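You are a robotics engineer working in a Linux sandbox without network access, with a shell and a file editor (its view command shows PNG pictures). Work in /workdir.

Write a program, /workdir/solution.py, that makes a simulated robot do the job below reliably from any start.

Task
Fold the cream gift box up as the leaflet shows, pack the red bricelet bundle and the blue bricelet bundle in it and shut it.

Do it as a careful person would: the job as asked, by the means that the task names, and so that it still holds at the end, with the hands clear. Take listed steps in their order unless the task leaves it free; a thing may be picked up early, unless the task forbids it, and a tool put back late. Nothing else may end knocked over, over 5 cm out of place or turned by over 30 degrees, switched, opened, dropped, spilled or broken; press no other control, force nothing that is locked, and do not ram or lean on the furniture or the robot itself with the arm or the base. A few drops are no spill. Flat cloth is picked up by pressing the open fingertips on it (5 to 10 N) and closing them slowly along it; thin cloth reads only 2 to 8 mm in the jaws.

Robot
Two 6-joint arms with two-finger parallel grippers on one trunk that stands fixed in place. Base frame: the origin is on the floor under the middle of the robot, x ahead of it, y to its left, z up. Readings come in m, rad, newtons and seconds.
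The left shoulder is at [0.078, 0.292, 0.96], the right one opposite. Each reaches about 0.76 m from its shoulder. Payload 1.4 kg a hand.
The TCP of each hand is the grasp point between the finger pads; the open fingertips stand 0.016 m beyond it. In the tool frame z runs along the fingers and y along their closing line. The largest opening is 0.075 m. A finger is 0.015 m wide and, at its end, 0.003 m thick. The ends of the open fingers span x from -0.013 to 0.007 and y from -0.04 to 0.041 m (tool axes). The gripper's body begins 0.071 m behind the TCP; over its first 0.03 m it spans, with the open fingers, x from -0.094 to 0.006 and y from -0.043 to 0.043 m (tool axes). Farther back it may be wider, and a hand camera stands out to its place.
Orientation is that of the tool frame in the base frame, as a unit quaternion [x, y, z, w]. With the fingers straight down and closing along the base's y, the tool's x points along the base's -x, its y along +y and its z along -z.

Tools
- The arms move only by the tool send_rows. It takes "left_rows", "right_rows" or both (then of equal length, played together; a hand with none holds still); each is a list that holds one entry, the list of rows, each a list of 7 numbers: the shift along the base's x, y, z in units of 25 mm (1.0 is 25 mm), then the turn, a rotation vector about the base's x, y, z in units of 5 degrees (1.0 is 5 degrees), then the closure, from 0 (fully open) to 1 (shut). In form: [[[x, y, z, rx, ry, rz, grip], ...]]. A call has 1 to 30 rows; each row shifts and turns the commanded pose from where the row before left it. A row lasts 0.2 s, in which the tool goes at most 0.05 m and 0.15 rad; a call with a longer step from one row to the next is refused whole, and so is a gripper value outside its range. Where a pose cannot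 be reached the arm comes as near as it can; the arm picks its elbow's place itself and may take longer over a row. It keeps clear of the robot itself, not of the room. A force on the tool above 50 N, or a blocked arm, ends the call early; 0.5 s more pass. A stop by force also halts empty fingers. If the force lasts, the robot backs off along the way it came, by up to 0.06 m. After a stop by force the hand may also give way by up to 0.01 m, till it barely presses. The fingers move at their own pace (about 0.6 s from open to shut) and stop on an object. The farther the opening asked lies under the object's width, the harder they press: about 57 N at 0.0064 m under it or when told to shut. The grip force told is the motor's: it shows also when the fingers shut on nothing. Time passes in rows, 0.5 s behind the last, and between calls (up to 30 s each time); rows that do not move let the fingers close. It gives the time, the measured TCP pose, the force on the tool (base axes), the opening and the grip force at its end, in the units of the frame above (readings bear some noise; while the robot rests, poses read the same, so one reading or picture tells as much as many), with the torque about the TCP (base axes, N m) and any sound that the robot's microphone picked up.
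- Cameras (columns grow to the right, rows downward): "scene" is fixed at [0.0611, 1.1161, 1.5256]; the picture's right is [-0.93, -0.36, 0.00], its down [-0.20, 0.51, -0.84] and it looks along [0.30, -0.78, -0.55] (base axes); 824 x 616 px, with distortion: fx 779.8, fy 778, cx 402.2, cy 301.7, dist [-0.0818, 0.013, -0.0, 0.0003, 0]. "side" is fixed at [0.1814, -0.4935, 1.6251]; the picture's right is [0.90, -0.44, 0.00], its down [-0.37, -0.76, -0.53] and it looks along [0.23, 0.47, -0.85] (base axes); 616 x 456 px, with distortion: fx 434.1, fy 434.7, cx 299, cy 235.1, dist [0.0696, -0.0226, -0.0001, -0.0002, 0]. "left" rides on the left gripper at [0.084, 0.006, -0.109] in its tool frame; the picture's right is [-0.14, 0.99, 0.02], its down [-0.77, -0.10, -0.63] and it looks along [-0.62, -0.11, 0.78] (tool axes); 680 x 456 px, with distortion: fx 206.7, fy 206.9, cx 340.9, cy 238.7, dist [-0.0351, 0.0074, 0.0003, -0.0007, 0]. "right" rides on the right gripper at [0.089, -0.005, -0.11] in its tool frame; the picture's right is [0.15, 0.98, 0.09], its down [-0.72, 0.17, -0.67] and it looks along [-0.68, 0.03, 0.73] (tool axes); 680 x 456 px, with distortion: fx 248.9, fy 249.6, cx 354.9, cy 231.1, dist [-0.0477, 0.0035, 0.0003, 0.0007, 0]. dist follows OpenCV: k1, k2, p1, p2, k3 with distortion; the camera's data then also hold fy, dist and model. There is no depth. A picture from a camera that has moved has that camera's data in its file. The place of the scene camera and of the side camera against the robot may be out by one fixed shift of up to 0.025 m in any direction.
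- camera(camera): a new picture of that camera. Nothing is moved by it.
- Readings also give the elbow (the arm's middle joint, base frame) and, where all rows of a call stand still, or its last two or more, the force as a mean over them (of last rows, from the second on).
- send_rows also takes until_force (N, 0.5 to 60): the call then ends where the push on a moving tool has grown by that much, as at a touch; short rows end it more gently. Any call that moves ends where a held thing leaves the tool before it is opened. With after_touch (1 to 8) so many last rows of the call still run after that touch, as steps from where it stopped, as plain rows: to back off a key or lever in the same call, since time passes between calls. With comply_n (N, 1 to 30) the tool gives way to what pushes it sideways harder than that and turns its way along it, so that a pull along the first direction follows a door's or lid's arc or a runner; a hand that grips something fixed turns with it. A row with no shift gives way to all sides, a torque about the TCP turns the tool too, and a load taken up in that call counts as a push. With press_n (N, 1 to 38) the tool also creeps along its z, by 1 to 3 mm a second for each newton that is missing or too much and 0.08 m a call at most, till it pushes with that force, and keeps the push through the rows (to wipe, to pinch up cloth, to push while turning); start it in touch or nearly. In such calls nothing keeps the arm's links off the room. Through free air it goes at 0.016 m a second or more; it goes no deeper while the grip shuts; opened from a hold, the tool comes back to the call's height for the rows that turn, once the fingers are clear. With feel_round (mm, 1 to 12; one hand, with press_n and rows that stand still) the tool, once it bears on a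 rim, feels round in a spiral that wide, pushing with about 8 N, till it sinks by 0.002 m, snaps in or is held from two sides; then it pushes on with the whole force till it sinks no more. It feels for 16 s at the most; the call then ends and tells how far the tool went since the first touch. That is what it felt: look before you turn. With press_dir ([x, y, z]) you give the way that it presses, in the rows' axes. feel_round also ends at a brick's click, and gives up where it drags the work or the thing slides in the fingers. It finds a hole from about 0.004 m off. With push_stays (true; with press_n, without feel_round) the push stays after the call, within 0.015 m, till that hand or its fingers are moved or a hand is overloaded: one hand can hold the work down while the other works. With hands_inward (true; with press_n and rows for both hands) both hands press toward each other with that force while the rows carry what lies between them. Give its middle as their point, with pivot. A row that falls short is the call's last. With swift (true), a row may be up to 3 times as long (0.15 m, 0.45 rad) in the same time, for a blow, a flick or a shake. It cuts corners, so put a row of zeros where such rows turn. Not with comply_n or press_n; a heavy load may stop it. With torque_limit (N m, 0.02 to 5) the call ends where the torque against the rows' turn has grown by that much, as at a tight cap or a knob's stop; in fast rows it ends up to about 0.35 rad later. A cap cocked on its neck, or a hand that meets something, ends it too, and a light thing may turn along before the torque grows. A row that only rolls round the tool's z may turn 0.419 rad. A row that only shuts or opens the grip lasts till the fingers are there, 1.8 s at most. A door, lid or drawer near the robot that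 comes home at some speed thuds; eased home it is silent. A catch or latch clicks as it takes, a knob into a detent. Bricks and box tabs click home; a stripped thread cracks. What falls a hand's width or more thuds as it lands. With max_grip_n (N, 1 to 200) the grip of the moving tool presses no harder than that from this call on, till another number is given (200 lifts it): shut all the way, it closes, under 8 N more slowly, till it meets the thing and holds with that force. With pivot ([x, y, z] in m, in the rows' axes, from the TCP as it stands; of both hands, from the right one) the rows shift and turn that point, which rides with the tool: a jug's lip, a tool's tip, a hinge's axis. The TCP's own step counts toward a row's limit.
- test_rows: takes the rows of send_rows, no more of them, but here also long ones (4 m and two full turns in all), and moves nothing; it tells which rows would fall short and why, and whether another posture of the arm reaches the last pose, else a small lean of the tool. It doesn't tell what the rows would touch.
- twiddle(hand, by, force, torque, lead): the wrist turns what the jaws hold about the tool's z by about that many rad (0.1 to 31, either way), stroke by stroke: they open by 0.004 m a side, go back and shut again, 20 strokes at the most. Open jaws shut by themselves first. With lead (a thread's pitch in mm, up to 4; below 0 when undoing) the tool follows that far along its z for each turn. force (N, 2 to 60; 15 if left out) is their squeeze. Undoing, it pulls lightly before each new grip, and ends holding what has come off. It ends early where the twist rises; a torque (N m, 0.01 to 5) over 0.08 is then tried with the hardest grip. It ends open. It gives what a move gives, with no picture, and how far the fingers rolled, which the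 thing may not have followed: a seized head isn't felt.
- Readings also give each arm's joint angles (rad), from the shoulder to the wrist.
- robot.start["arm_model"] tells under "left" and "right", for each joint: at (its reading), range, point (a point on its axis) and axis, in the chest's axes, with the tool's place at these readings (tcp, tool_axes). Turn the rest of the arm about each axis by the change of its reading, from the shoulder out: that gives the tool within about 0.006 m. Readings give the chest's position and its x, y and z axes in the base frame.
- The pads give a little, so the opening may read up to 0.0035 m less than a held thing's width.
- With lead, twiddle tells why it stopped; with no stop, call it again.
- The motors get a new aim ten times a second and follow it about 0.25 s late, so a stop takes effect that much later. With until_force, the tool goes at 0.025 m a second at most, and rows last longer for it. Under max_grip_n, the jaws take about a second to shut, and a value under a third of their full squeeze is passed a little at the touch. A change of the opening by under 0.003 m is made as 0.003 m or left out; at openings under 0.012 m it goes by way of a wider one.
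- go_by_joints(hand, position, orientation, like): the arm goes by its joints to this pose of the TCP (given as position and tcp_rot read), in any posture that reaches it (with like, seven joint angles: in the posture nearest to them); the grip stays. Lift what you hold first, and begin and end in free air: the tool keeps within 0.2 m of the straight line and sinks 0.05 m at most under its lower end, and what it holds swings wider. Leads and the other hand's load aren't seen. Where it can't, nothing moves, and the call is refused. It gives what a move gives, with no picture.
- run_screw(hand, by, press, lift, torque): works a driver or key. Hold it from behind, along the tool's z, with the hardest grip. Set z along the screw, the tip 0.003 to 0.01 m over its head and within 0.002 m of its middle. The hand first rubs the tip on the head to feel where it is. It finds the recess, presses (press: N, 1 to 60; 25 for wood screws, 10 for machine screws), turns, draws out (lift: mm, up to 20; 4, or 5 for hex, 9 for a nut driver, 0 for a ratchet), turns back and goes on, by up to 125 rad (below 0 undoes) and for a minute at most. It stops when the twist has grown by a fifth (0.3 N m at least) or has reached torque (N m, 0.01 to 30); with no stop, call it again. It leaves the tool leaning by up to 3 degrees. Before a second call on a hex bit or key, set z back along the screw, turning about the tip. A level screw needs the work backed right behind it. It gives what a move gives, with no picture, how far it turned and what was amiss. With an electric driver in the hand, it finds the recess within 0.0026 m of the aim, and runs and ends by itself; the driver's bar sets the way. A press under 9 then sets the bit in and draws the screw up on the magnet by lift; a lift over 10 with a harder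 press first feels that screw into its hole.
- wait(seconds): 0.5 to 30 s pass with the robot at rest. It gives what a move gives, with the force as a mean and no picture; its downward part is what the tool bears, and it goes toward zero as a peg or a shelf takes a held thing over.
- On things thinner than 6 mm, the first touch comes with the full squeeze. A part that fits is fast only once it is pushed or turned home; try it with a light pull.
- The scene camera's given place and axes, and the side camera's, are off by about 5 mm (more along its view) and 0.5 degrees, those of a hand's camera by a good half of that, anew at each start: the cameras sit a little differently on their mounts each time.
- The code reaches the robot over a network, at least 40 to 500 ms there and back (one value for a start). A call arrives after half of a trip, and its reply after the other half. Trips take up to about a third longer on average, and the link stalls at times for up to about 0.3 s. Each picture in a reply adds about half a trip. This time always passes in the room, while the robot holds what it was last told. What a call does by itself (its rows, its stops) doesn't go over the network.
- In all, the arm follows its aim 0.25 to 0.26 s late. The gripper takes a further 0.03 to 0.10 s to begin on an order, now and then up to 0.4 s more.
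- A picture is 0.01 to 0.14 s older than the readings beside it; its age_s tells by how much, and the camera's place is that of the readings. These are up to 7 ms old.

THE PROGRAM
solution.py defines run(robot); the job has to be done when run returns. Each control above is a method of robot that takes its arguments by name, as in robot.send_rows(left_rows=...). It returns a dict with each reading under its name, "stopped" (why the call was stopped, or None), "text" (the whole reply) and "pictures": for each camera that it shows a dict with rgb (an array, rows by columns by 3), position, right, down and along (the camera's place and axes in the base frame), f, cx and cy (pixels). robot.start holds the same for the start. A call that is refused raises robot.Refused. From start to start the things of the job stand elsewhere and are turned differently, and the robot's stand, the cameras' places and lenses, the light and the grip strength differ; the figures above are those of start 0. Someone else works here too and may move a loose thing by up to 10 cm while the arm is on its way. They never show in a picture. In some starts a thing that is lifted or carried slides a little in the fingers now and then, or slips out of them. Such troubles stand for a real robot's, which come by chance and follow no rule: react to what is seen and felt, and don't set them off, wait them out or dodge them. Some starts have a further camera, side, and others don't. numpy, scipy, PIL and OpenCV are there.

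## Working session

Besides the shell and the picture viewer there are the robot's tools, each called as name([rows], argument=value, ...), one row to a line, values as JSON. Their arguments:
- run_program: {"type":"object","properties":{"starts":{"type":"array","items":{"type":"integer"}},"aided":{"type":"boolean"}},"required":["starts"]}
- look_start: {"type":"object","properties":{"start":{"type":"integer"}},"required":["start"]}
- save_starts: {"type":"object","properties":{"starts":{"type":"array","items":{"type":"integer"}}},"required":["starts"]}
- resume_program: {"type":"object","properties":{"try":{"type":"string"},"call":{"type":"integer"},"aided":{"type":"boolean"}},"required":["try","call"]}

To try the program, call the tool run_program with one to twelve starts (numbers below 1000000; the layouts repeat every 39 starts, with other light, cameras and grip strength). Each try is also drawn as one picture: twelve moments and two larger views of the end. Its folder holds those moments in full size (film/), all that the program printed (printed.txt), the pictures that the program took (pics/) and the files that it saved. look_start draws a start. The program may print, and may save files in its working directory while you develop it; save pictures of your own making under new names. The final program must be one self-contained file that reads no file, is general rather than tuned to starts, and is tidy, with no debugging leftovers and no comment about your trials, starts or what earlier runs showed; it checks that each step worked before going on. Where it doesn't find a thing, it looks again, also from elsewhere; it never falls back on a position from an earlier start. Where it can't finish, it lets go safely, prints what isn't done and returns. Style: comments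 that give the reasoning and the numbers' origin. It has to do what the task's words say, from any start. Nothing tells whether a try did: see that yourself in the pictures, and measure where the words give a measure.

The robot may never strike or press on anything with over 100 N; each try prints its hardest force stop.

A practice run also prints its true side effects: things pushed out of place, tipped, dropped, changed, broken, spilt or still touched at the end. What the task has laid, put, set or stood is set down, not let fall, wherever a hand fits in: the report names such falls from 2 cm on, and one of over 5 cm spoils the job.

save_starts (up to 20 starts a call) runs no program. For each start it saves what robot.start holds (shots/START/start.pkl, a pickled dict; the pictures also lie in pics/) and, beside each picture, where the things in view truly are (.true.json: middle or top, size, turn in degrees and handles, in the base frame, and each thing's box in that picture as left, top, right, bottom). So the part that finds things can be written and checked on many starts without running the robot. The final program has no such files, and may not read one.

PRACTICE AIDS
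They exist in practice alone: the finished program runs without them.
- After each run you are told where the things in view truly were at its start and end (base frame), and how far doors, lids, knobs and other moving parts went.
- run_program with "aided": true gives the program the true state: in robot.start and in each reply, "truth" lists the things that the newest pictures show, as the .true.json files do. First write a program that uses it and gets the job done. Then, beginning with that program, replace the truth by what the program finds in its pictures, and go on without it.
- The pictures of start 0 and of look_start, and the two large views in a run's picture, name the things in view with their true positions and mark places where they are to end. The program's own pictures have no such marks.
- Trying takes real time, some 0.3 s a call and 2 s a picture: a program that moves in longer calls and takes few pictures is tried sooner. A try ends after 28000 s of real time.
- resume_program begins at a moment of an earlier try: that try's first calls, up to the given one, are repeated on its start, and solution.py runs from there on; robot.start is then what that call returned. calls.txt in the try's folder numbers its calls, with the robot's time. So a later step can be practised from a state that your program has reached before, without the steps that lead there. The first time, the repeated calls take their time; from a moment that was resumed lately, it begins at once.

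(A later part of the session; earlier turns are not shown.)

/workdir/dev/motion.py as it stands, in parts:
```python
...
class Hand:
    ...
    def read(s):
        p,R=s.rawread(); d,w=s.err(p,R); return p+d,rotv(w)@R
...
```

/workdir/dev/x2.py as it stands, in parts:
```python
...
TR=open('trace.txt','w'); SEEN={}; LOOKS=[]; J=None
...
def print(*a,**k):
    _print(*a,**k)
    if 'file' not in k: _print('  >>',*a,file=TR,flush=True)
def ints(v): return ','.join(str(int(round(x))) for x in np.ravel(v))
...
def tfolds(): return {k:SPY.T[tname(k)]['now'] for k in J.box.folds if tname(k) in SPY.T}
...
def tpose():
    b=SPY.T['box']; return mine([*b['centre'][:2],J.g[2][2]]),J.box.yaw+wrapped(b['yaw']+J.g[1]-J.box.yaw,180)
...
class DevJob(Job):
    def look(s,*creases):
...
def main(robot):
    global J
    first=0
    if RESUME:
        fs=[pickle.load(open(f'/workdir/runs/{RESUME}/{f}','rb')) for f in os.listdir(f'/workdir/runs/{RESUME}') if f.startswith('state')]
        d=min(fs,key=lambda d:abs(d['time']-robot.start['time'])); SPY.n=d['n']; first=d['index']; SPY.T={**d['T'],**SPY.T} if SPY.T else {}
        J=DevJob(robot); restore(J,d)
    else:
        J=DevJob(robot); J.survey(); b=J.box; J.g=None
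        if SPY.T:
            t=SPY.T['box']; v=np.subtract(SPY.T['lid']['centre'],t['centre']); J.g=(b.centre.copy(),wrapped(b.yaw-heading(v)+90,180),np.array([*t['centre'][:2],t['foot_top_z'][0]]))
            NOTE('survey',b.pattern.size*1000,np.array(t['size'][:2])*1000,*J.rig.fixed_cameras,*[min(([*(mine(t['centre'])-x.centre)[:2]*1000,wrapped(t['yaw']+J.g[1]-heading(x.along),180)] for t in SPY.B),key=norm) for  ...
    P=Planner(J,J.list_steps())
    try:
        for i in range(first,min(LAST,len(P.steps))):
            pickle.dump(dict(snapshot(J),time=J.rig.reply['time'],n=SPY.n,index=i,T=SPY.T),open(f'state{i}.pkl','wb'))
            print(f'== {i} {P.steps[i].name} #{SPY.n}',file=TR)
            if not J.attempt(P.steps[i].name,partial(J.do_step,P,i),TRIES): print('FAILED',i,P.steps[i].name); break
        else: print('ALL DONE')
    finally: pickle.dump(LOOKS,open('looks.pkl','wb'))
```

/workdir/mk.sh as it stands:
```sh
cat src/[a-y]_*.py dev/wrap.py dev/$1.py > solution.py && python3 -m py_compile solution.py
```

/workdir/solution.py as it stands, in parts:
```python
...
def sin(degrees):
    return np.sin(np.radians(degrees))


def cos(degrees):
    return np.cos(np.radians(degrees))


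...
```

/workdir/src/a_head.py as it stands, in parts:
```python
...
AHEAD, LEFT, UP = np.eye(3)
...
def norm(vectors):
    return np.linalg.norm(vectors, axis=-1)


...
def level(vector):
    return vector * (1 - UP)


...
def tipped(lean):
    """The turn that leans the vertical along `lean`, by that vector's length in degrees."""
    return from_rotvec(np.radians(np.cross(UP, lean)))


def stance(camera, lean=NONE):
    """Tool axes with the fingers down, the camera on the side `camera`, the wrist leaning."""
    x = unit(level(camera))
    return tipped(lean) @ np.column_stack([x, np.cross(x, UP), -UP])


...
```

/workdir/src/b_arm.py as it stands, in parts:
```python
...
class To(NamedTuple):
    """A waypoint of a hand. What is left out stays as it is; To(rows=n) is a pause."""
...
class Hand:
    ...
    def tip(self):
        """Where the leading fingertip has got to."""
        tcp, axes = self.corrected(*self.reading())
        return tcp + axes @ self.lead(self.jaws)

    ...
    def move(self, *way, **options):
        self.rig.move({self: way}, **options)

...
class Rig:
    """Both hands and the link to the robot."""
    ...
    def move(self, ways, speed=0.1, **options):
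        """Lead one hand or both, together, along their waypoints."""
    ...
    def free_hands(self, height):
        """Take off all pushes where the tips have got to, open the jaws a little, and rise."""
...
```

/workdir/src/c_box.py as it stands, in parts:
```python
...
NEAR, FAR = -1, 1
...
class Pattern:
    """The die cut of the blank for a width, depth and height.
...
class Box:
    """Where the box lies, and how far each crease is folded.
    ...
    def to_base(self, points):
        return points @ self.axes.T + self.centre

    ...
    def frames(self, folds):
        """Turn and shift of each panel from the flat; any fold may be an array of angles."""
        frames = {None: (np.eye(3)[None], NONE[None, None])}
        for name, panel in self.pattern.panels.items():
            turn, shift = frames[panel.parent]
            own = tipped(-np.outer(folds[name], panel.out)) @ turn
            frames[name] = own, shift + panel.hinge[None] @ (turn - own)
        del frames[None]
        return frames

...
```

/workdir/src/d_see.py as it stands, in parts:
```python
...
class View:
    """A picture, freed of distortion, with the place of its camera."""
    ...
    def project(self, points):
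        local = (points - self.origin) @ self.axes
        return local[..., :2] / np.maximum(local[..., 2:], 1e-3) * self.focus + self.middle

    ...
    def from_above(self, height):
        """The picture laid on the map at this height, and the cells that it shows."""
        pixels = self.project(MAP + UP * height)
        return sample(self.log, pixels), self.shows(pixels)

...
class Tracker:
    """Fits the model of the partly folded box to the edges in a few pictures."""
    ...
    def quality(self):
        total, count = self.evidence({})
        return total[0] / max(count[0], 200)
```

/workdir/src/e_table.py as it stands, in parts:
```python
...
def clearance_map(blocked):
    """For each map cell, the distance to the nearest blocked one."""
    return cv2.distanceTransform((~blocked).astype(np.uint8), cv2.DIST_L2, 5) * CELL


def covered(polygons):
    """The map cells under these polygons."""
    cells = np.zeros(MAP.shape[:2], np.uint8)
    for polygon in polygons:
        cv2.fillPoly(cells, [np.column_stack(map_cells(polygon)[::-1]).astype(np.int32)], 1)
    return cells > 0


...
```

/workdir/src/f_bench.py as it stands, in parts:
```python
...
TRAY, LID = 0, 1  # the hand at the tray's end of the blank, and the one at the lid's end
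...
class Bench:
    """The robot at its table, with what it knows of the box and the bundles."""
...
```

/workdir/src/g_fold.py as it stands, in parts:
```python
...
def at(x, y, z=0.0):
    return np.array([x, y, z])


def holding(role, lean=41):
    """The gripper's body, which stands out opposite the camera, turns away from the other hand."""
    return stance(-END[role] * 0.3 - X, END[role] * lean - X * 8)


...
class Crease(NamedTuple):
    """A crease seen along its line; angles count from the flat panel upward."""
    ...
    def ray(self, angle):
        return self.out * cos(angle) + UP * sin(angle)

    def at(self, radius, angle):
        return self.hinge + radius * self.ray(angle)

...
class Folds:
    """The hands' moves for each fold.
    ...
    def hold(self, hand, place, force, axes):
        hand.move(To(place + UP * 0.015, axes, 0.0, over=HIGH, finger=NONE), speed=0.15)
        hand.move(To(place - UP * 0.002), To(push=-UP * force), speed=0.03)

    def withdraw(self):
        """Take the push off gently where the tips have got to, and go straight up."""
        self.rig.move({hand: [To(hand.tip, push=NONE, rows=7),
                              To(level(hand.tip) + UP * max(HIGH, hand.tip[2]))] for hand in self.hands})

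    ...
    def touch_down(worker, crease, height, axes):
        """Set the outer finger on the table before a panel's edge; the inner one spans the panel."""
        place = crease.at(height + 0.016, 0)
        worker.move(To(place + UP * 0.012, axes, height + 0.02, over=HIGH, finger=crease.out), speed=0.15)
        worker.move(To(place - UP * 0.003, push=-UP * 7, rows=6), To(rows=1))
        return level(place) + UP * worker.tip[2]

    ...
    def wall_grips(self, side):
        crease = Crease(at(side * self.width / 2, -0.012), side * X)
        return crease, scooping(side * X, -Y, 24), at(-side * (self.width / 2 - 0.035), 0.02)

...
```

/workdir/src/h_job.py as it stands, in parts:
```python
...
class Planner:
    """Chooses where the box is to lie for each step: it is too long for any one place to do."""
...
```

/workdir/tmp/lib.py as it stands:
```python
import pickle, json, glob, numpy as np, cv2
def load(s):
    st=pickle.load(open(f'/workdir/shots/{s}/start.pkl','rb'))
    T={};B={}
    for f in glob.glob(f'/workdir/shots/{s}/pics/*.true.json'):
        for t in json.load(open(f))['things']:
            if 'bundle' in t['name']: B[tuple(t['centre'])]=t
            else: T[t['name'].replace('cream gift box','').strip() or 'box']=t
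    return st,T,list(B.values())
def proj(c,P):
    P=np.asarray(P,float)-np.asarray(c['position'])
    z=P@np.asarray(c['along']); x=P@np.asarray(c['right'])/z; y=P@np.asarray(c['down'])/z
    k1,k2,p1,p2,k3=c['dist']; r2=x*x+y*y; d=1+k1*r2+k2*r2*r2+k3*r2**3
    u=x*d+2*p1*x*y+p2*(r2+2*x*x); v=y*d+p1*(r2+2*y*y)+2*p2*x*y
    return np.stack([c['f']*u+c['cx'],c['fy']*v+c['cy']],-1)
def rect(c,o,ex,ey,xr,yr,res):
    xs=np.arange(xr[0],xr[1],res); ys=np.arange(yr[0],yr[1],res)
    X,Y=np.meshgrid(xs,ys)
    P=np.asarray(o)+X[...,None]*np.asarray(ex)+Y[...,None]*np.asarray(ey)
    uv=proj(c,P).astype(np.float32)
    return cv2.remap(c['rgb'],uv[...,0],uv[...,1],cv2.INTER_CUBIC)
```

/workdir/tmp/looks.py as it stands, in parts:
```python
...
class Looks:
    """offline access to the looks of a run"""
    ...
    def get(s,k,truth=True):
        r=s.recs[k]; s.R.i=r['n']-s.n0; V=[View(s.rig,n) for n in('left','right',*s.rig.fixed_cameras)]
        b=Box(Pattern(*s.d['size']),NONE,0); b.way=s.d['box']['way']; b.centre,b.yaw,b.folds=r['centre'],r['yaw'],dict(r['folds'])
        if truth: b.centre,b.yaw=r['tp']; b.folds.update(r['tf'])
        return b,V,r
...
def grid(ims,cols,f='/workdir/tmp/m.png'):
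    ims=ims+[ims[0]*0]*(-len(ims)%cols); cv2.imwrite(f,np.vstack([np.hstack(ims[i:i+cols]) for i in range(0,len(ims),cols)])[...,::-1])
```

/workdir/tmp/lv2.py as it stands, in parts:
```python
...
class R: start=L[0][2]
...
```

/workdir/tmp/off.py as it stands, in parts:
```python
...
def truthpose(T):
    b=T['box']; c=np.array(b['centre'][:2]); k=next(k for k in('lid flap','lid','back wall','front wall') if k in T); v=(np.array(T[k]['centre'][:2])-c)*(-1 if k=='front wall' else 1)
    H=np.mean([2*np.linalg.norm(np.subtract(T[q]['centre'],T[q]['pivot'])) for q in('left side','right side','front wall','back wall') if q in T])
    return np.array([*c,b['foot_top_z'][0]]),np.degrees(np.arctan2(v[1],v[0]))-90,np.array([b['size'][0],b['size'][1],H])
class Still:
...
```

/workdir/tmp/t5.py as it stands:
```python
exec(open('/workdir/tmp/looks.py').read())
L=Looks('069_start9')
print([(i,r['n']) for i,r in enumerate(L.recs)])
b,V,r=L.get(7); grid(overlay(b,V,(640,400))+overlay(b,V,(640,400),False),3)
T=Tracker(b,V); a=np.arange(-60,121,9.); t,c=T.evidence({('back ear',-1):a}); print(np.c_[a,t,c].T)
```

View /workdir/tmp/m.png

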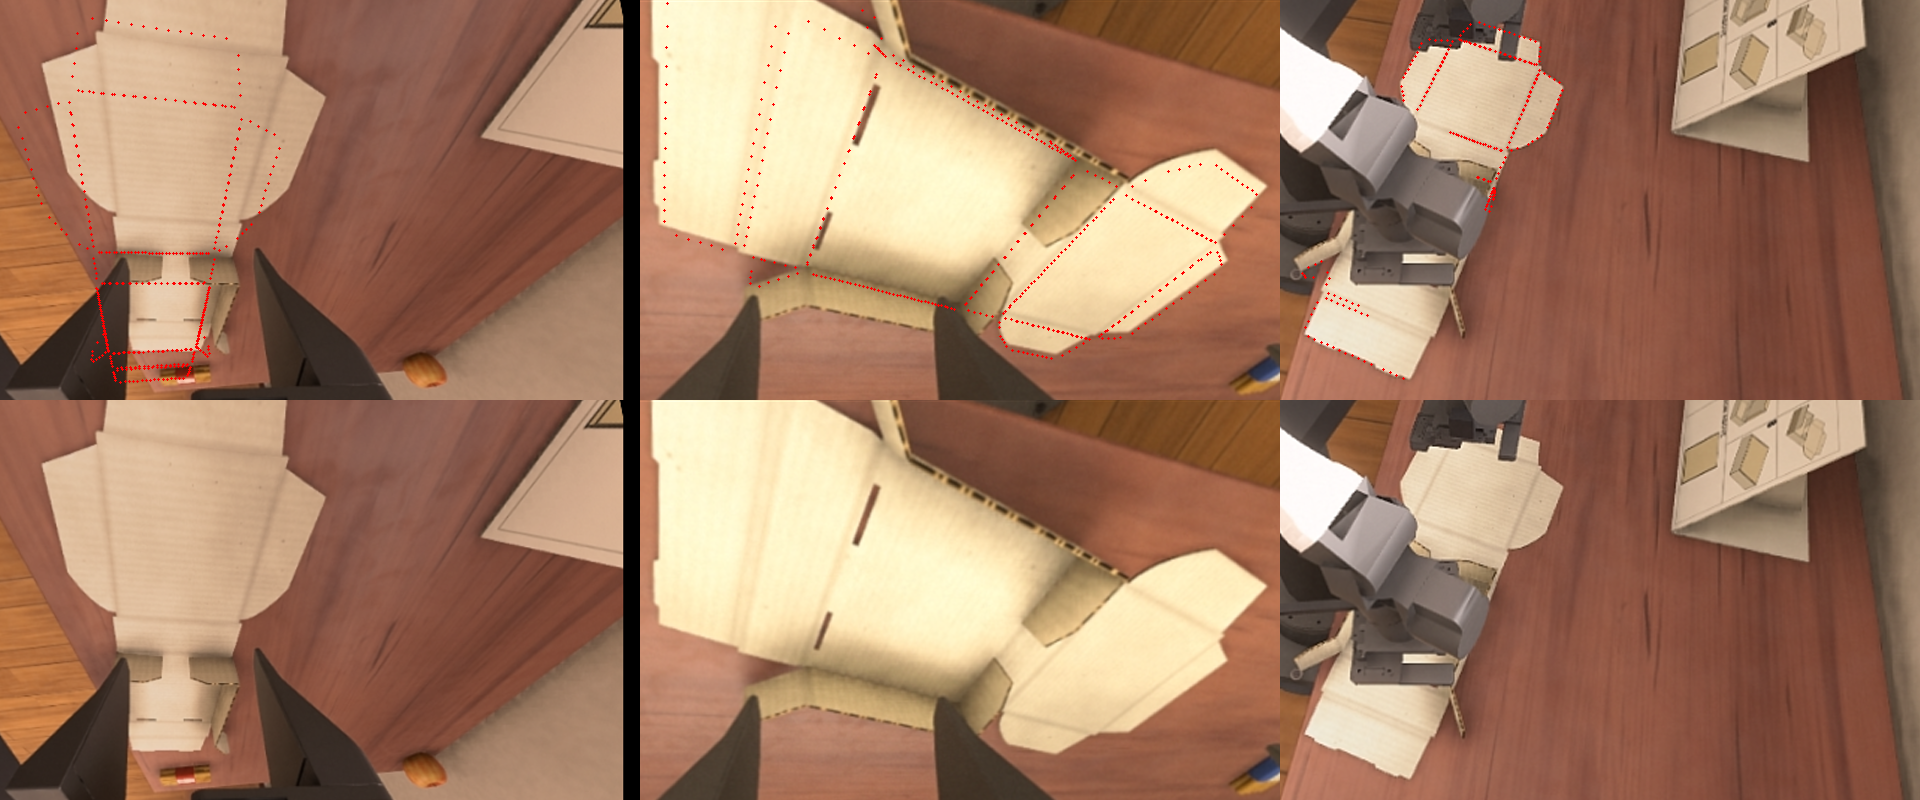

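```bash
cd /workdir && sed -i 's/own = tipped(-np.outer(folds\[name\], panel.out)) @ turn/own = tipped(np.outer(folds[name], panel.out)) @ turn/' src/c_box.py && sed -i "s/s.R.i=r\['n'\]-s.n0; V=/s.R.i=next(i for i in s.R.cams if i>r['n']-s.n0)-1; s.rig.reply=s.R.log[s.R.i][2]; V=/" tmp/looks.py && python3 tmp/t5.py && cat > tmp/t6.py <<'E'
exec(open('/workdir/tmp/looks.py').read())
def short(k): return (('n' if k[1]<0 else 'f')+{'wall':'W','wing':'G','front ear':'FE','back ear':'BE'}[k[0]]) if isinstance(k,tuple) else k
for run in sys.argv[1:]:
  L=Looks(run); out=[]
  for k in range(len(L.recs)):
    if 'tf' not in L.recs[k]: continue
    b,V,r=L.get(k,False); B=Bench(L.R); B.box=b; B.box_views=lambda *a:V; t=time.time()
    try: B.look(*r['creases'])
    except Setback: out.append('LOST')
    ks=dict.fromkeys(k for c in r['creases'] for k in c)
    out.append(f"{k}:q{Tracker(b,V).quality():.2f} e{norm(b.centre-r['tp'][0])*1000:.0f} "+' '.join(f"{short(q)} {b.folds[q]:.0f}/{r['tf'].get(q,np.nan):.0f}" for q in ks))
  print(run,'; '.join(out))
E
python3 tmp/t6.py 069_start9
```

```text
[(0, 74), (1, 85), (2, 104), (3, 119), (4, 126), (5, 164), (6, 176), (7, 188), (8, 200), (9, 212), (10, 219), (11, 234), (12, 255), (13, 259), (14, 279), (15, 290), (16, 311)]
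[[ -60.   -51.   -42.   -33.   -24.   -15.    -6.     3.    12.    21.    30.    39.    48.    57.    66.    75.    84.    93.   102.   111.   120. ]
 [ 412.9  412.6  409.8  408.6  410.9  412.5  415.9  419.   410.5  406.5  403.   400.6  398.4  396.8  396.9  401.   407.   411.   416.3  412.6  409.1]
 [1315.  1314.  1311.  1310.  1312.  1313.  1314.  1314.  1307.  1306.  1299.  1296.  1292.  1289.  1286.  1288.  1294.  1286.  1290.  1291.  1293. ]]
069_start9 0:q0.34 e1 nW 12/13 nFE -5/0 nBE 0/0; 1:q0.33 e1 nW 56/54 nFE -5/0 nBE 0/0; 2:q0.35 e0 nW 96/93 nFE -40/-41 nBE 5/-41; 3:q0.35 e0 ; 4:q0.30 e3 ; 5:q0.32 e3 fW 94/93 fFE -40/-39 fBE -45/-39; 6:q0.33 e1 fBE 93/93; 7:q0.33 e2 nBE 96/93; 8:q0.33 e2 nFE 90/94; 9:q0.36 e1 fFE 93/93; 10:q0.39 e1 ; 11:q0.40 e2 front 48/50 rim 30/51 inner 0/4; 12:q0.43 e4 front 84/90 rim 90/70 inner 84/108; 13:q0.44 e2 front 92/90 rim 90/70 inner 63/108; 14:q0.23 e41 front 0/52 rim 0/55 inner 63/63; 15:q0.47 e2 ; 16:q0.43 e3 front 88/90 rim 90/70 inner 63/108
```

View /workdir/tmp/m.png

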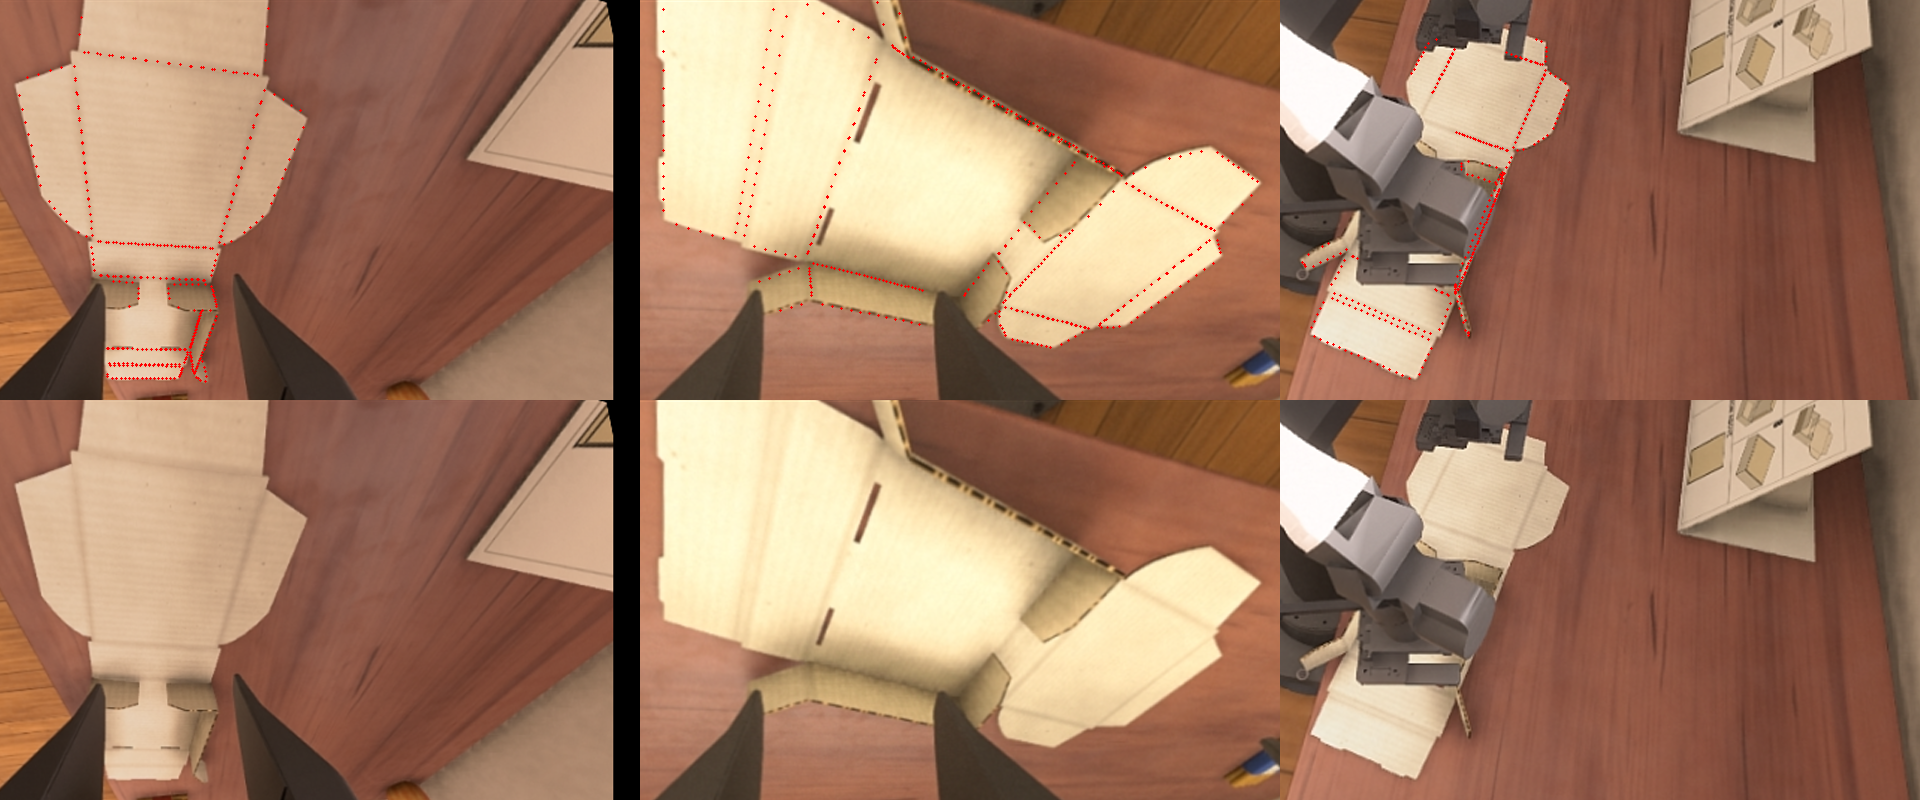

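```bash
cd /workdir && cat > tmp/t7.py <<'E'
exec(open('/workdir/tmp/off.py').read())
out=[]
for s in range(39):
    st=pickle.load(open(f'/workdir/shots/{s}/start.pkl','rb')); tr=json.load(open(glob.glob(f'/workdir/shots/{s}/pics/*scene*true*')[0])); tr=tr if isinstance(tr,list) else tr['things']
    T={t['name'][15:] or 'box':t for t in tr if 'cream' in t['name']}
    if 'box' not in T: continue
    c,y,sz=truthpose(T); b=Box(Pattern(*sz),c,y); v=View(Rig(Still(st)),'scene'); im,sh=v.from_above(c[2]); m=covered([b.to_base(b.pattern.outline)])
    i=im[(clearance_map(~m)>.03)&sh]; d=clearance_map(m); o=im[(d>.035)&(d<.07)&sh]
    f=lambda a:np.percentile(a[:,1]-a[:,0],[50,90])*100
    out.append(f"{s}:{f(i)[0]:.0f}/{f(o)[0]:.0f},{f(o)[1]:.0f}/{(np.median(i[:,1])-np.median(o[:,1]))*100:.0f}")
print(' '.join(out))
E
python3 tmp/t7.py
```

```text
numpy/_core/fromnumeric.py:3860: RuntimeWarning: Mean of empty slice.
  return _methods._mean(a, axis=axis, dtype=dtype,
numpy/_core/_methods.py:144: RuntimeWarning: invalid value encountered in scalar divide
  ret = ret.dtype.type(ret / rcount)
Traceback (most recent call last):
  File "/workdir/tmp/t7.py", line 7, in <module>
    c,y,sz=truthpose(T); b=Box(Pattern(*sz),c,y); v=View(Rig(Still(st)),'scene'); im,sh=v.from_above(c[2]); m=covered([b.to_base(b.pattern.outline)])
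                           ~~~^^^^^^^^^^^^^^^^^^
  File "/workdir/src/c_box.py", line 100, in __init__
    self.stations = {name: [weights @ panel.corners for weights in edge_stations(panel.corners, 0.008)]
                                                                   ~~~~~~~~~~~~~^^^^^^^^^^^^^^^^^^^^^^
  File "/workdir/src/c_box.py", line 80, in edge_stations
    count = int(length / step) - 1
            ~~~^^^^^^^^^^^^^^^
ValueError: cannot convert float NaN to integer
```

```bash
cd /workdir; sed -i 's/c,y,sz=truthpose(T); b=/c,y,sz=truthpose(T); sz[2]=.05; b=/' tmp/t7.py && python3 tmp/t7.py 2>/dev/null; grep -n "tipped(np.outer" src/c_box.py; grep -c "def rising" src/b_arm.py
```

```text
0:-8/-38,-29/69 1:-11/-35,-30/72 2:-6/-23,-8/83 3:-7/-21,-19/72 4:-11/-44,-39/87 5:-8/-23,-12/57 6:-7/-26,-8/66 7:-7/-21,-18/62 8:-22/-32,-31/68 9:-10/-45,-39/79 10:-10/-35,-29/80 11:-9/-22,-19/58 12:-14/-39,-36/81 13:-12/-33,-12/74 14:-5/-38,-34/71 15:-5/-26,-4/93 16:-6/-24,-17/67 17:-16/-47,-16/75 18:-20/-30,-26/89 19:-8/-37,-30/79 20:-13/-41,-34/60 21:-2/-24,-22/55 22:-5/-17,-15/40 23:-13/-26,-24/59 24:-9/-33,-24/82 25:-7/-33,-28/79 26:-7/-30,-16/66 27:-14/-35,-33/73 28:-11/-18,-17/70 29:-10/-33,-27/48 30:-11/-27,-10/54 31:-4/-19,-17/72 32:-13/-28,-13/57 33:-20/-57,-35/97 34:-12/-37,-32/66 35:-11/-29,-25/67 36:-9/-31,-15/69 37:-9/-18,-6/49 38:-21/-47,-19/86
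121:            own = tipped(np.outer(folds[name], panel.out)) @ turn
1
```

```bash
cd /workdir && sh mk.sh x2
```

```text
(no output)
```

resume_program(try="068_start9", call=67, aided=true)

```text
start 9: the program ran to its end; ended at 842 s after 295 calls; force stops 0; side effects: none; picture: runs/070_start9/film.png
truly, at the start (base frame, m): cream gift box middle [0.405, -0.016, 0.738], turned 6.0 degrees; bricelet bundle middle [0.553, -0.382, 0.749], turned -113.0 degrees; cream gift box inside top [0.405, -0.015, 0.739], turned 6.0 degrees; bricelet bundle middle [0.401, 0.48, 0.749], turned -152.0 degrees; cream gift box lid middle [0.384, 0.196, 0.738], turned to 0.0 degrees (shut 90.0, open 0.0); cream gift box left lid wing middle [0.293, 0.191, 0.738], turned to 0.0 degrees (shut 90.0, open 0.0); cream gift box back wall middle [0.394, 0.093, 0.738], turned to -0.0 degrees (shut 90.0, open 0.0); cream gift box left back ear middle [0.294, 0.082, 0.738], turned to 0.0 degrees (shut 90.0, open 0.0); cream gift box lid flap middle [0.375, 0.296, 0.738], turned to 0.0 degrees (shut 90.0, open 0.0); cream gift box right lid wing middle [0.475, 0.209, 0.738], turned to 0.0 degrees (shut 90.0, open 0.0); cream gift box right back ear middle [0.495, 0.102, 0.738], turned to 0.0 degrees (shut 90.0, open 0.0); cream gift box left side middle [0.304, -0.026, 0.738], turned to -0.0 degrees (shut 90.0, open 0.0); cream gift box right side middle [0.506, -0.007, 0.738], turned to -0.0 degrees (shut 90.0, open 0.0); cream gift box front wall middle [0.416, -0.125, 0.738], turned to -0.0 degrees (shut 90.0, open 0.0); cream gift box left front ear middle [0.315, -0.134, 0.738], turned to -0.0 degrees (shut 90.0, open 0.0); cream gift box inner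 wall middle [0.421, -0.182, 0.738], turned to -0.0 degrees (shut 90.0, open 0.0)
truly, at the end (base frame, m): cream gift box middle [0.392, -0.034, 0.738], turned 2.0 degrees; bricelet bundle middle [0.427, -0.563, 0.749], turned -74.0 degrees; cream gift box inside top [0.392, -0.033, 0.739], turned 2.0 degrees; bricelet bundle middle [0.401, 0.48, 0.749], turned -152.0 degrees; cream gift box wall top middle [0.394, -0.115, 0.79], turned to 69.8 degrees (shut 90.0, open 0.0); cream gift box inner wall middle [0.394, -0.111, 0.766], turned to 107.5 degrees (shut 90.0, open 0.0); cream gift box front wall middle [0.394, -0.118, 0.763], turned to 89.7 degrees (shut 90.0, open 0.0); cream gift box lid middle [0.386, 0.179, 0.738], turned to -0.1 degrees (shut 90.0, open 0.0); cream gift box left side middle [0.316, -0.037, 0.763], turned to 90.4 degrees (shut 90.0, open 0.0); cream gift box right side middle [0.467, -0.032, 0.763], turned to 90.4 degrees (shut 90.0, open 0.0); cream gift box left lid wing middle [0.294, 0.18, 0.738], turned to 0.1 degrees (shut 90.0, open 0.0); cream gift box back wall middle [0.389, 0.075, 0.738], turned to 0.1 degrees (shut 90.0, open 0.0); cream gift box left back ear middle [0.342, 0.043, 0.763], turned to 92.6 degrees (shut 90.0, open 0.0); cream gift box right lid wing middle [0.477, 0.185, 0.738], turned to 0.1 degrees (shut 90.0, open 0.0); cream gift box right back ear middle [0.437, 0.047, 0.763], turned to 90.6 degrees (shut 90.0, open 0.0); cream gift box lid flap middle [0.383, 0.279, 0.738], turned to 0.3 degrees (shut 90.0, open 0.0)
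truly, parts that move: cream gift box lid turns from 90 (shut) to 0 (open) degrees: 0 at the start, -0.2 to 3.8 on the way, -0.1 at the end; cream gift box left lid wing turns from 90 (shut) to 0 (open) degrees: 0 at the start, 0 to 0.1 on the way, 0.1 at the end; cream gift box back wall turns from 90 (shut) to 0 (open) degrees: -0 at the start, -5 to 2.6 on the way, 0.1 at the end; cream gift box left back ear turns from 90 (shut) to 0 (open) degrees: 0 at the start, -77.3 to 164.9 on the way, 92.6 at the end; cream gift box lid flap turns from 90 (shut) to 0 (open) degrees: 0 at the start, 0 to 0.3 on the way, 0.3 at the end; cream gift box right lid wing turns from 90 (shut) to 0 (open) degrees: 0 at the start, 0 to 0.1 on the way, 0.1 at the end; cream gift box right back ear turns from 90 (shut) to 0 (open) degrees: 0 at the start, -78.2 to 160.8 on the way, 90.6 at the end; cream gift box left side turns from 90 (shut) to 0 (open) degrees: -0 at the start, -0 to 160.7 on the way, 90.4 at the end
the near side wall up: not yet as it should be
the near side wall up: not yet as it should be
a front ear in: not yet as it should be
the inner wall's tabs home: not yet as it should be
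the inner wall's tabs home: not yet as it should be
the inner wall's tabs home: not yet as it should be
FAILED 7 the inner wall's tabs home
```

```bash
cd /workdir && cat $(ls -d runs/* | tail -1)/trace.txt | grep -v "pinch 2\|twist"
```

```text
== 0 the near side wall up #67
#73 scoop 1.78 130 -66,-19,0 |  | d6,-3,1 | -7,-1,70 33,27,-12
#81 pressed -179 0.715 |  | d7,-3,1 | -39,-28,-3 36,26,-12
#87 look q0.34 417,-25,6 nW~0 nFE~0 nBE~0 |  | d0,0,0
  >> the near side wall up: not yet as it should be
#91 look q0.33 417,-26,6 nW~2 nFE~-5 nBE~0 |  | d0,0,0
#97 scoop 1.83 130 -66,-18,0 | nW=2 | d6,-2,2 | -6,-1,72 33,27,-12
#105 pressed -180 0.696 | nW=5 | d8,-2,3 | -40,-27,-3 38,26,-12
#111 look q0.33 426,-28,9 nW~4 nFE~0 nBE~0 |  | d0,1,1
  >> the near side wall up: not yet as it should be
#115 look q0.31 425,-27,9 nW~2 nFE~0 nBE~0 |  | d0,-1,1
#121 scoop 0.946 34 -67,-17,-1 | nW=35 | d4,-2,1 | -107,-20,26 32,28,-13
#134 pressed 166 0.94 | nW=161 nFE=-77 nBE=-77 | d9,-3,2 | -29,-12,9 39,27,-13
#140 look q0.35 434,-29,10 nW~96 nFE~0 nBE~-45 | nW=92 nFE=-41 nBE=-41 | d1,0,1
== 1 the far side wall up #140
#146 grip 48.3 |  | d1,0,1 | 51,-373,4 -5,204,131
#148 above 48.3 |  | d1,0,1 | -104,-531,13 -5,204,131
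#149 down 48.3 |  | d1,0,1 | -102,-533,5 -5,204,131
#155 look q0.35 434,-28,10 |  | d0,0,0
#162 look q0.31 392,-234,4 |  | d1,1,0
#168 scoop 1 33.3 68,-10,-6 | fW=34 | d2,-1,0 | 111,-10,22 -39,29,-13
#181 pressed 164 0.826 | fW=161 fFE=-78 fBE=-78 | d2,-1,0 | 35,-11,6 -43,28,-13
#187 look q0.32 395,-237,4 fW~94 fFE~-45 fBE~-45 | fW=93 fFE=-42 fBE=-42 | d0,1,0
== 2 a back ear in #187
#199 look q0.32 395,-238,4 fBE~93 | fBE=91 | d1,1,0
== 3 a back ear in #199
#211 look q0.32 394,-240,4 nBE~99 | nBE=93 | d1,1,0
== 4 a front ear in #211
#223 look q0.32 390,-242,3 nFE~90 | back=-1 lid=1 nFE=94 | d2,1,0
== 5 a front ear in #223
#227 pinch 0 | fW=92 fFE=-33 | d2,1,0 | 73,-124,32 -2,218,-3
#235 look q0.33 390,-242,3 fFE~-9 |  | d1,1,0
  >> a front ear in: not yet as it should be
#239 look q0.34 391,-242,3 fFE~-6 |  | d1,1,0
#251 look q0.34 391,-242,3 fFE~90 | fFE=93 | d0,1,0
== 6 the front wall up #251
#258 look q0.37 395,-32,1 |  | d1,0,-0
#260 tilt 2 | nW=87 | d-4,-2,-0 t4 | -9,-217,9 -78,10,50
#265 up  | front=89 rim=7 inner=6 | d-2,-1,-0 | -5,-75,93 -4,33,-3
#267 over  | front=78 rim=94 inner=11 nW=90 | d-2,-1,-0 | -5,-62,46 -4,32,-3
#273 look q0.40 394,-29,2 front~46 rim~30 inner~0 | front=50 rim=52 inner=2 | d-1,-4,-0
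== 7 the inner wall's tabs home #273
#277 up  | front=90 | d-1,-4,-0 | -8,-86,42 -5,34,-4
#278 over  | rim=94 inner=7 | d-1,-4,-0 | -8,-84,42 -5,34,-4
#281 tuck 18 | rim=88 inner=75 nFE=91 | d-1,-4,-0 | -10,-84,16 -5,34,-4
#282 rock 9.7 | rim=70 inner=109 fFE=90 | d-1,-4,-0 | -8,-83,19 -5,33,-4
#283 rock 8.5 |  | d-1,-4,-0 | -10,-82,18 -5,33,-4
#286 press 0.004 |  | d-1,-4,-0 | -15,-82,45 -5,33,-4
#289 press 0.007 |  | d-1,-4,-0 | -16,-77,44 -5,33,-4
#292 press 0.001 |  | d-1,-5,-0 | -15,-85,45 -5,33,-4
#294 press 0.01 |  | d-1,-5,-0 | -16,-73,42 -5,33,-4
#300 look q0.43 392,-30,1 front~84 rim~90 inner~84 |  | d2,-5,1
  >> the inner wall's tabs home: not yet as it should be
#304 look q0.45 392,-35,1 front~92 rim~90 inner~63 |  | d2,1,1
#308 up  |  | d2,1,1 | -9,-83,45 -5,33,-4
#309 over  | rim=56 inner=63 | d2,1,1 | -8,-81,39 -5,33,-4
#312 tuck 14.3 | rim=72 inner=101 | d2,1,1 | -14,-82,7 -5,32,-4
#313 rock 9 | rim=66 inner=114 | d2,-1,-0 | -14,-81,10 -4,31,-3
#314 rock 8.5 | rim=70 inner=110 | d2,-2,1 | -14,-81,10 -4,30,-3
#317 press 0.004 |  | d2,-2,1 | -14,-81,45 -4,30,-3
#320 press 0.007 |  | d2,-2,-0 | -15,-77,46 -4,30,-3
#323 press 0.001 |  | d2,-2,-0 | -14,-83,45 -4,30,-3
#325 press 0.01 |  | d2,-2,-0 | -15,-72,42 -4,30,-3
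#331 look q0.45 394,-37,1 front~88 rim~90 inner~63 | inner=108 | d1,-1,-0
  >> the inner wall's tabs home: not yet as it should be
#335 look q0.44 393,-38,0 front~90 rim~90 inner~63 |  | d1,1,-0
#339 up  |  | d1,0,-0 | -8,-83,46 -5,33,-3
#340 over  | rim=56 inner=66 | d1,0,-0 | -7,-81,39 -5,33,-3
#343 tuck 14.5 | rim=71 inner=101 | d1,0,-0 | -15,-84,7 -4,33,-3
#344 rock 9 | rim=67 inner=113 | d1,0,-0 | -13,-81,9 -4,32,-3
#345 rock 8.5 | rim=71 inner=109 | d2,-2,1 t1 | -14,-82,10 -4,31,-2
#348 press 0.004 |  | d3,-2,1 | -15,-82,45 -4,31,-3
#351 press 0.007 |  | d3,-2,1 | -13,-77,45 -4,31,-3
#354 press 0.001 |  | d3,-2,1 | -14,-86,46 -4,31,-3
#356 press 0.01 |  | d3,-2,1 | -15,-73,42 -4,31,-3
#362 look q0.44 396,-40,1 front~88 rim~90 inner~63 |  | d0,0,0
  >> the inner wall's tabs home: not yet as it should be
  >> FAILED 7 the inner wall's tabs home
```

```bash
cd /workdir && for r in "71 72" "95 96" "119 120" "166 167"; do python3 tmp/lv2.py 070_start9 $r | cut -c1-75; done; python3 - <<'E'
exec(open('/workdir/tmp/looks.py').read())
L=Looks('070_start9'); k=next(i for i,r in enumerate(L.recs) if r['n']>=296)
b,V,r=L.get(k); ims=[]
for v in V:
    p=v.project(b.to_base(np.array([0,-b.depth/2,.025]))); k=450/(v.focus[0]*.14/norm(v.origin-b.to_base(np.array([0,-b.depth/2,.025]))))
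    ims.append(cv2.warpAffine(v.rgb,np.array([[k,0,300-k*p[0]],[0,k,220-k*p[1]]]),(600,440),flags=cv2.INTER_CUBIC))
grid(ims,3)
for i in list(range(281,296))+[308,309]:
    t={x['name'][15:]:x for x in L.R.log[i-L.n0][2]['truth']}; print(i,[t[q]['now'] for q in('front wall','wall top','inner wall')],end='; ')
print(t['inner wall'],t['wall top'])
E
```

```text
#71 t164 box 0,0,0 |r -82,-17,6 -154,-18,-2 w72 F-1,-1,15 |l 36,23,-4 w0 F-
#72 t168 box 2,0,0 |r -49,-19,12 -121,-17,0 w73 F-17,-6,6 |l 28,28,-12 w0 F
#95 t222 box 0,0,0 |r -82,-19,5 -153,-20,-2 w72 F-2,-2,14 |l 37,22,-4 w0 F-
#96 t225 box 3,0,1 |r -50,-18,12 -122,-16,0 w73 F-13,-4,6 |l 28,27,-12 w0 F
#119 t279 box 0,0,0 |r -83,-16,5 -154,-16,-2 w72 F-1,-1,13 |l 37,23,-4 w0 F
#120 t282 box 2,0,-1 |r -49,-17,10 -121,-17,-1 w72 F-16,-4,5 |l 28,30,-13 w
#166 t383 box 0,0,0 |r 133,-11,-5 63,-11,7 w72 F-3,-1,9 |l -43,22,-3 w0 F-3
#167 t387 box 0,0,0 |r 118,-10,-6 46,-10,5 w73 F16,-2,1 |l -40,29,-13 w0 F-
281 [89.3, 87.5, 75.2]; 282 [89.8, 69.7, 108.7]; 283 [90.5, 70.5, 109.6]; 284 [89.8, 69.6, 108.7]; 285 [89.8, 69.6, 108.6]; 286 [89.8, 69.8, 108.4]; 287 [89.8, 69.7, 108.4]; 288 [89.8, 69.7, 108.4]; 289 [89.8, 69.8, 108.2]; 290 [89.8, 69.7, 108.3]; 291 [89.8, 69.7, 108.2]; 292 [89.8, 69.8, 108.0]; 293 [89.7, 69.7, 108.0]; 294 [89.8, 69.7, 108.0]; 295 [89.7, 69.7, 107.9]; 308 [89.7, 69.7, 107.6]; 309 [90.5, 56.5, 62.9]; {'name': 'cream gift box inner wall', 'centre': [0.39, -0.084, 0.78], 'handles': [[0.39, -0.069, 0.771]], 'moves': 'turns', 'axis': [-1.0, -0.03, 0.0], 'pivot': [0.391, -0.106, 0.792], 'now': 62.9, 'shut_open': [90.0, 0.0]} {'name': 'cream gift box wall top', 'centre': [0.391, -0.108, 0.791], 'moves': 'turns', 'axis': [-1.0, -0.03, 0.0], 'pivot': [0.391, -0.111, 0.789], 'now': 56.5, 'shut_open': [90.0, 0.0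]}
```

View /workdir/tmp/m.png

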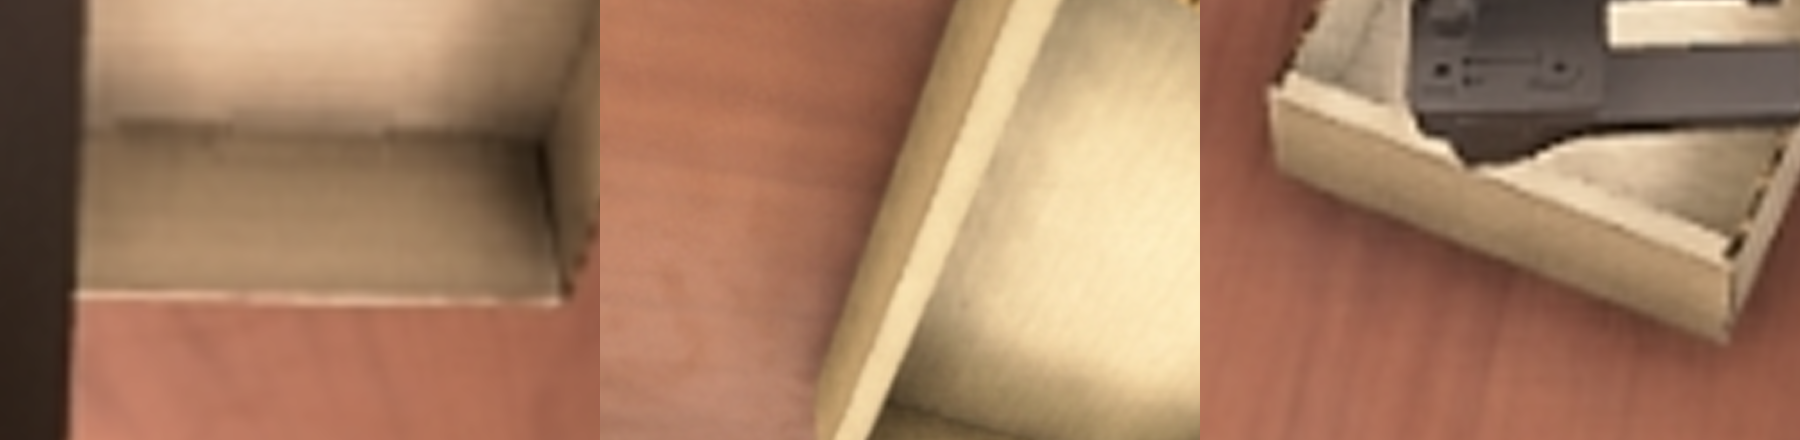

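```bash
cd /workdir && python3 - <<'E'
import pickle,numpy as np
S=lambda a:np.sin(np.radians(a)); C=lambda a:np.cos(np.radians(a))
for run in('046','047','052'):
    L=pickle.load(open(f'runs/{run}_start9/log.pkl','rb'))
    if isinstance(L,dict): L=L.get('log',L)
    print(run,end=': ')
    for e in L[:9]:
        r=next((x for x in (e if isinstance(e,(tuple,list)) else [e]) if isinstance(x,dict) and 'truth' in x),None)
        if not r: continue
        t={x['name'][15:]:x for x in r['truth']}
        try: f,w,i=[t[q]['now'] for q in('front wall','wall top','inner wall')]
        except KeyError: continue
        print(f"{f},{w},{i} y{-51*C(f)-6.8*C(f+w)-52*C(f+w+i):.1f} z{1.5+51*S(f)+6.8*S(f+w)+52*S(f+w+i):.1f} w{r['right_gripper_width']*1000:.1f}",end=' | ')
    print()
E
grep -n "def main" -A12 runs/046*/solution.py | cut -c1-220
```

```text
046: 89.8,69.7,108.7 y7.8 z2.9 w9.7 | 
047: 89.7,74.5,104.4 y7.5 z2.4 w2.0 | 
052: 
245:def main(robot):
246-    s=o=Ops(robot); L,R,T=o.L,o.R,o.T; W,D,H=T.W,T.D,T.H; restore(o.rig,'045_start9',76); ex,ey=o.axes(); h=R; R0=h.R
247-    for l in(4,8,12,16,0):
248-        s.go({h:[(None,rotv(ex*np.radians(l))@R0,None,0,4)]}); T.show(f'lean {l} {np.degrees(logr(h.read()[1]@R0.T)@ex):.0f}',h)
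249-    s.go({h:[(None,None,gap(.04),0,4),(h.ctip()+Z*.06,)]}); T.show('rel',h); snap(o.rig,'a','right')
```

```bash
cd /workdir && python3 - <<'E'
s=open('dev/x2.py').read()
s=s[:s.index("    P=Planner(J")]+'''    F=Folds(J); b=J.box; worker,holder=J.hands; H=b.height
    for down,lean,under,k in ((4,24,8,0),(4,24,8,.6),(9,24,8,0),(9,24,8,0),(9,10,8,0),(9,10,8,0),(9,24,16,0),(9,24,16,0),(4,24,16,0),(9,0,16,0),(9,35,12,0)):
        b.centre,b.yaw=tpose(); crease,axes,place=F.wall_grips(NEAR); out=crease.out; axes=tipped(out*under)@stance(-Y,-Y*lean); held=-UP*26; P=16
        try:
            F.hold(holder,place,14,holding(LID)); start=F.touch_down(worker,crease,H,axes)
            toward=level(holder.aim-worker.tip); aside=k*(toward/-(toward@out)+out)
            J.rig.move({worker:[To(start,push=-UP*down,rows=2),To(start-out*.016,push=(aside-out)*(3+down)-UP*down,rows=8),To(push=(aside-out)*P-UP*down,rows=3),To(push=(aside-out)*P-UP*3,rows=3)],holder:[To(push=held,rows=8),To(push=held-(aside-out)*9,rows=4)]})
            felt=Crease(worker.tip-out*H,out); A=[]; w=lambda:tfolds()['wall',NEAR]; Fr=lambda:ints(np.array(J.rig.reply['right_wrist_force'])@b.axes); t=f'{down,lean,under,k} w0={w():.0f} z{start[2]*1000:.1f},{worker.tip[2]*1000:.1f} F{Fr()}'
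            for a in range(2,30,2):
                worker.move(To(felt.at(H,a),push=felt.ray(a+90)*min(a/4,4)+(aside-felt.ray(a))*P,rows=1)); A.append(w())
                if w()>=11 or (worker.tip-felt.at(H,0))@out<-.02: break
            t+=f' up {ints(A)} F{Fr()}'
            if w()>=11:
                A=[]
                for p in range(P-2,2,-2):
                    f=Fr(); worker.move(To(push=felt.ray(a+90)*min(a/4,4)+(aside-felt.ray(a))*p,rows=1)); A.append(w())
                    if w()<4: break
                t+=f' ease {ints(A)} P{p} F{f}'
            print(t,file=TR); F.withdraw()
        except Setback as e: print(e,file=TR); J.rig.free_hands(.87)
'''
open('dev/x3.py','w').write(s)
E
sh mk.sh x3
```

```text
(no output)
```

resume_program(try="068_start9", call=67, aided=true)

```text
start 9: the program ran to its end; ended at 427 s after 132 calls; force stops 0; side effects: none; picture: runs/071_start9/film.png
truly, at the start (base frame, m): cream gift box middle [0.405, -0.016, 0.738], turned 6.0 degrees; bricelet bundle middle [0.553, -0.382, 0.749], turned -113.0 degrees; cream gift box inside top [0.405, -0.015, 0.739], turned 6.0 degrees; bricelet bundle middle [0.401, 0.48, 0.749], turned -152.0 degrees; cream gift box lid middle [0.384, 0.196, 0.738], turned to 0.0 degrees (shut 90.0, open 0.0); cream gift box left lid wing middle [0.293, 0.191, 0.738], turned to 0.0 degrees (shut 90.0, open 0.0); cream gift box back wall middle [0.394, 0.093, 0.738], turned to -0.0 degrees (shut 90.0, open 0.0); cream gift box left back ear middle [0.294, 0.082, 0.738], turned to 0.0 degrees (shut 90.0, open 0.0); cream gift box lid flap middle [0.375, 0.296, 0.738], turned to 0.0 degrees (shut 90.0, open 0.0); cream gift box right lid wing middle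 [0.475, 0.209, 0.738], turned to 0.0 degrees (shut 90.0, open 0.0); cream gift box right back ear middle [0.495, 0.102, 0.738], turned to 0.0 degrees (shut 90.0, open 0.0); cream gift box left side middle [0.304, -0.026, 0.738], turned to -0.0 degrees (shut 90.0, open 0.0); cream gift box right side middle [0.506, -0.007, 0.738], turned to -0.0 degrees (shut 90.0, open 0.0); cream gift box front wall middle [0.416, -0.125, 0.738], turned to -0.0 degrees (shut 90.0, open 0.0); cream gift box left front ear middle [0.315, -0.134, 0.738], turned to -0.0 degrees (shut 90.0, open 0.0); cream gift box inner wall middle [0.421, -0.182, 0.738], turned to -0.0 degrees (shut 90.0, open 0.0)
truly, at the end (base frame, m): cream gift box middle [0.478, 0.004, 0.738], turned 55.0 degrees; bricelet bundle middle [0.553, -0.382, 0.749], turned -113.0 degrees; cream gift box inside top [0.477, 0.005, 0.739], turned 55.0 degrees; bricelet bundle middle [0.401, 0.48, 0.749], turned -152.0 degrees; cream gift box back wall middle [0.389, 0.067, 0.738], turned to -0.0 degrees (shut 90.0, open 0.0); cream gift box right side middle [0.537, 0.087, 0.738], turned to 0.1 degrees (shut 90.0, open 0.0); cream gift box front wall middle [0.568, -0.059, 0.738], turned to 0.2 degrees (shut 90.0, open 0.0); cream gift box right back ear middle [0.447, 0.149, 0.738], turned to 0.2 degrees (shut 90.0, open 0.0); cream gift box left side middle [0.42, -0.079, 0.738], turned to 0.0 degrees (shut 90.0, open 0.0); cream gift box wall top middle [0.592, -0.076, 0.738], turned to -0.0 degrees (shut 90.0, open 0.0); cream gift box left front ear middle [0.508, -0.141, 0.738], turned to 0.8 degrees (shut 90.0, open 0.0); cream gift box right front ear middle [0.625, 0.025, 0.738], turned to 0.1 degrees (shut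 90.0, open 0.0); cream gift box inner wall middle [0.615, -0.092, 0.738], turned to -0.0 degrees (shut 90.0, open 0.0); cream gift box left back ear middle [0.331, -0.017, 0.738], turned to 0.7 degrees (shut 90.0, open 0.0); cream gift box lid middle [0.303, 0.127, 0.738], turned to 0.0 degrees (shut 90.0, open 0.0); cream gift box right lid wing middle [0.353, 0.203, 0.738], turned to 0.0 degrees (shut 90.0, open 0.0)
truly, parts that move: cream gift box lid turns from 90 (shut) to 0 (open) degrees: 0 at the start, -0.1 to 0 on the way, 0 at the end; cream gift box left lid wing turns from 90 (shut) to 0 (open) degrees: 0 at the start, 0 to 0 on the way, 0 at the end; cream gift box back wall turns from 90 (shut) to 0 (open) degrees: -0 at the start, -0 to 0.1 on the way, -0 at the end; cream gift box left back ear turns from 90 (shut) to 0 (open) degrees: 0 at the start, 0 to 1.3 on the way, 0.7 at the end; cream gift box lid flap turns from 90 (shut) to 0 (open) degrees: 0 at the start, 0 to 0 on the way, 0 at the end; cream gift box right lid wing turns from 90 (shut) to 0 (open) degrees: 0 at the start, 0 to 0 on the way, 0 at the end; cream gift box right back ear turns from 90 (shut) to 0 (open) degrees: 0 at the start, 0 to 0.2 on the way, 0.2 at the end; cream gift box left side turns from 90 (shut) to 0 (open) degrees: -0 at the start, -0 to 14.3 on the way, 0 at the end
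```

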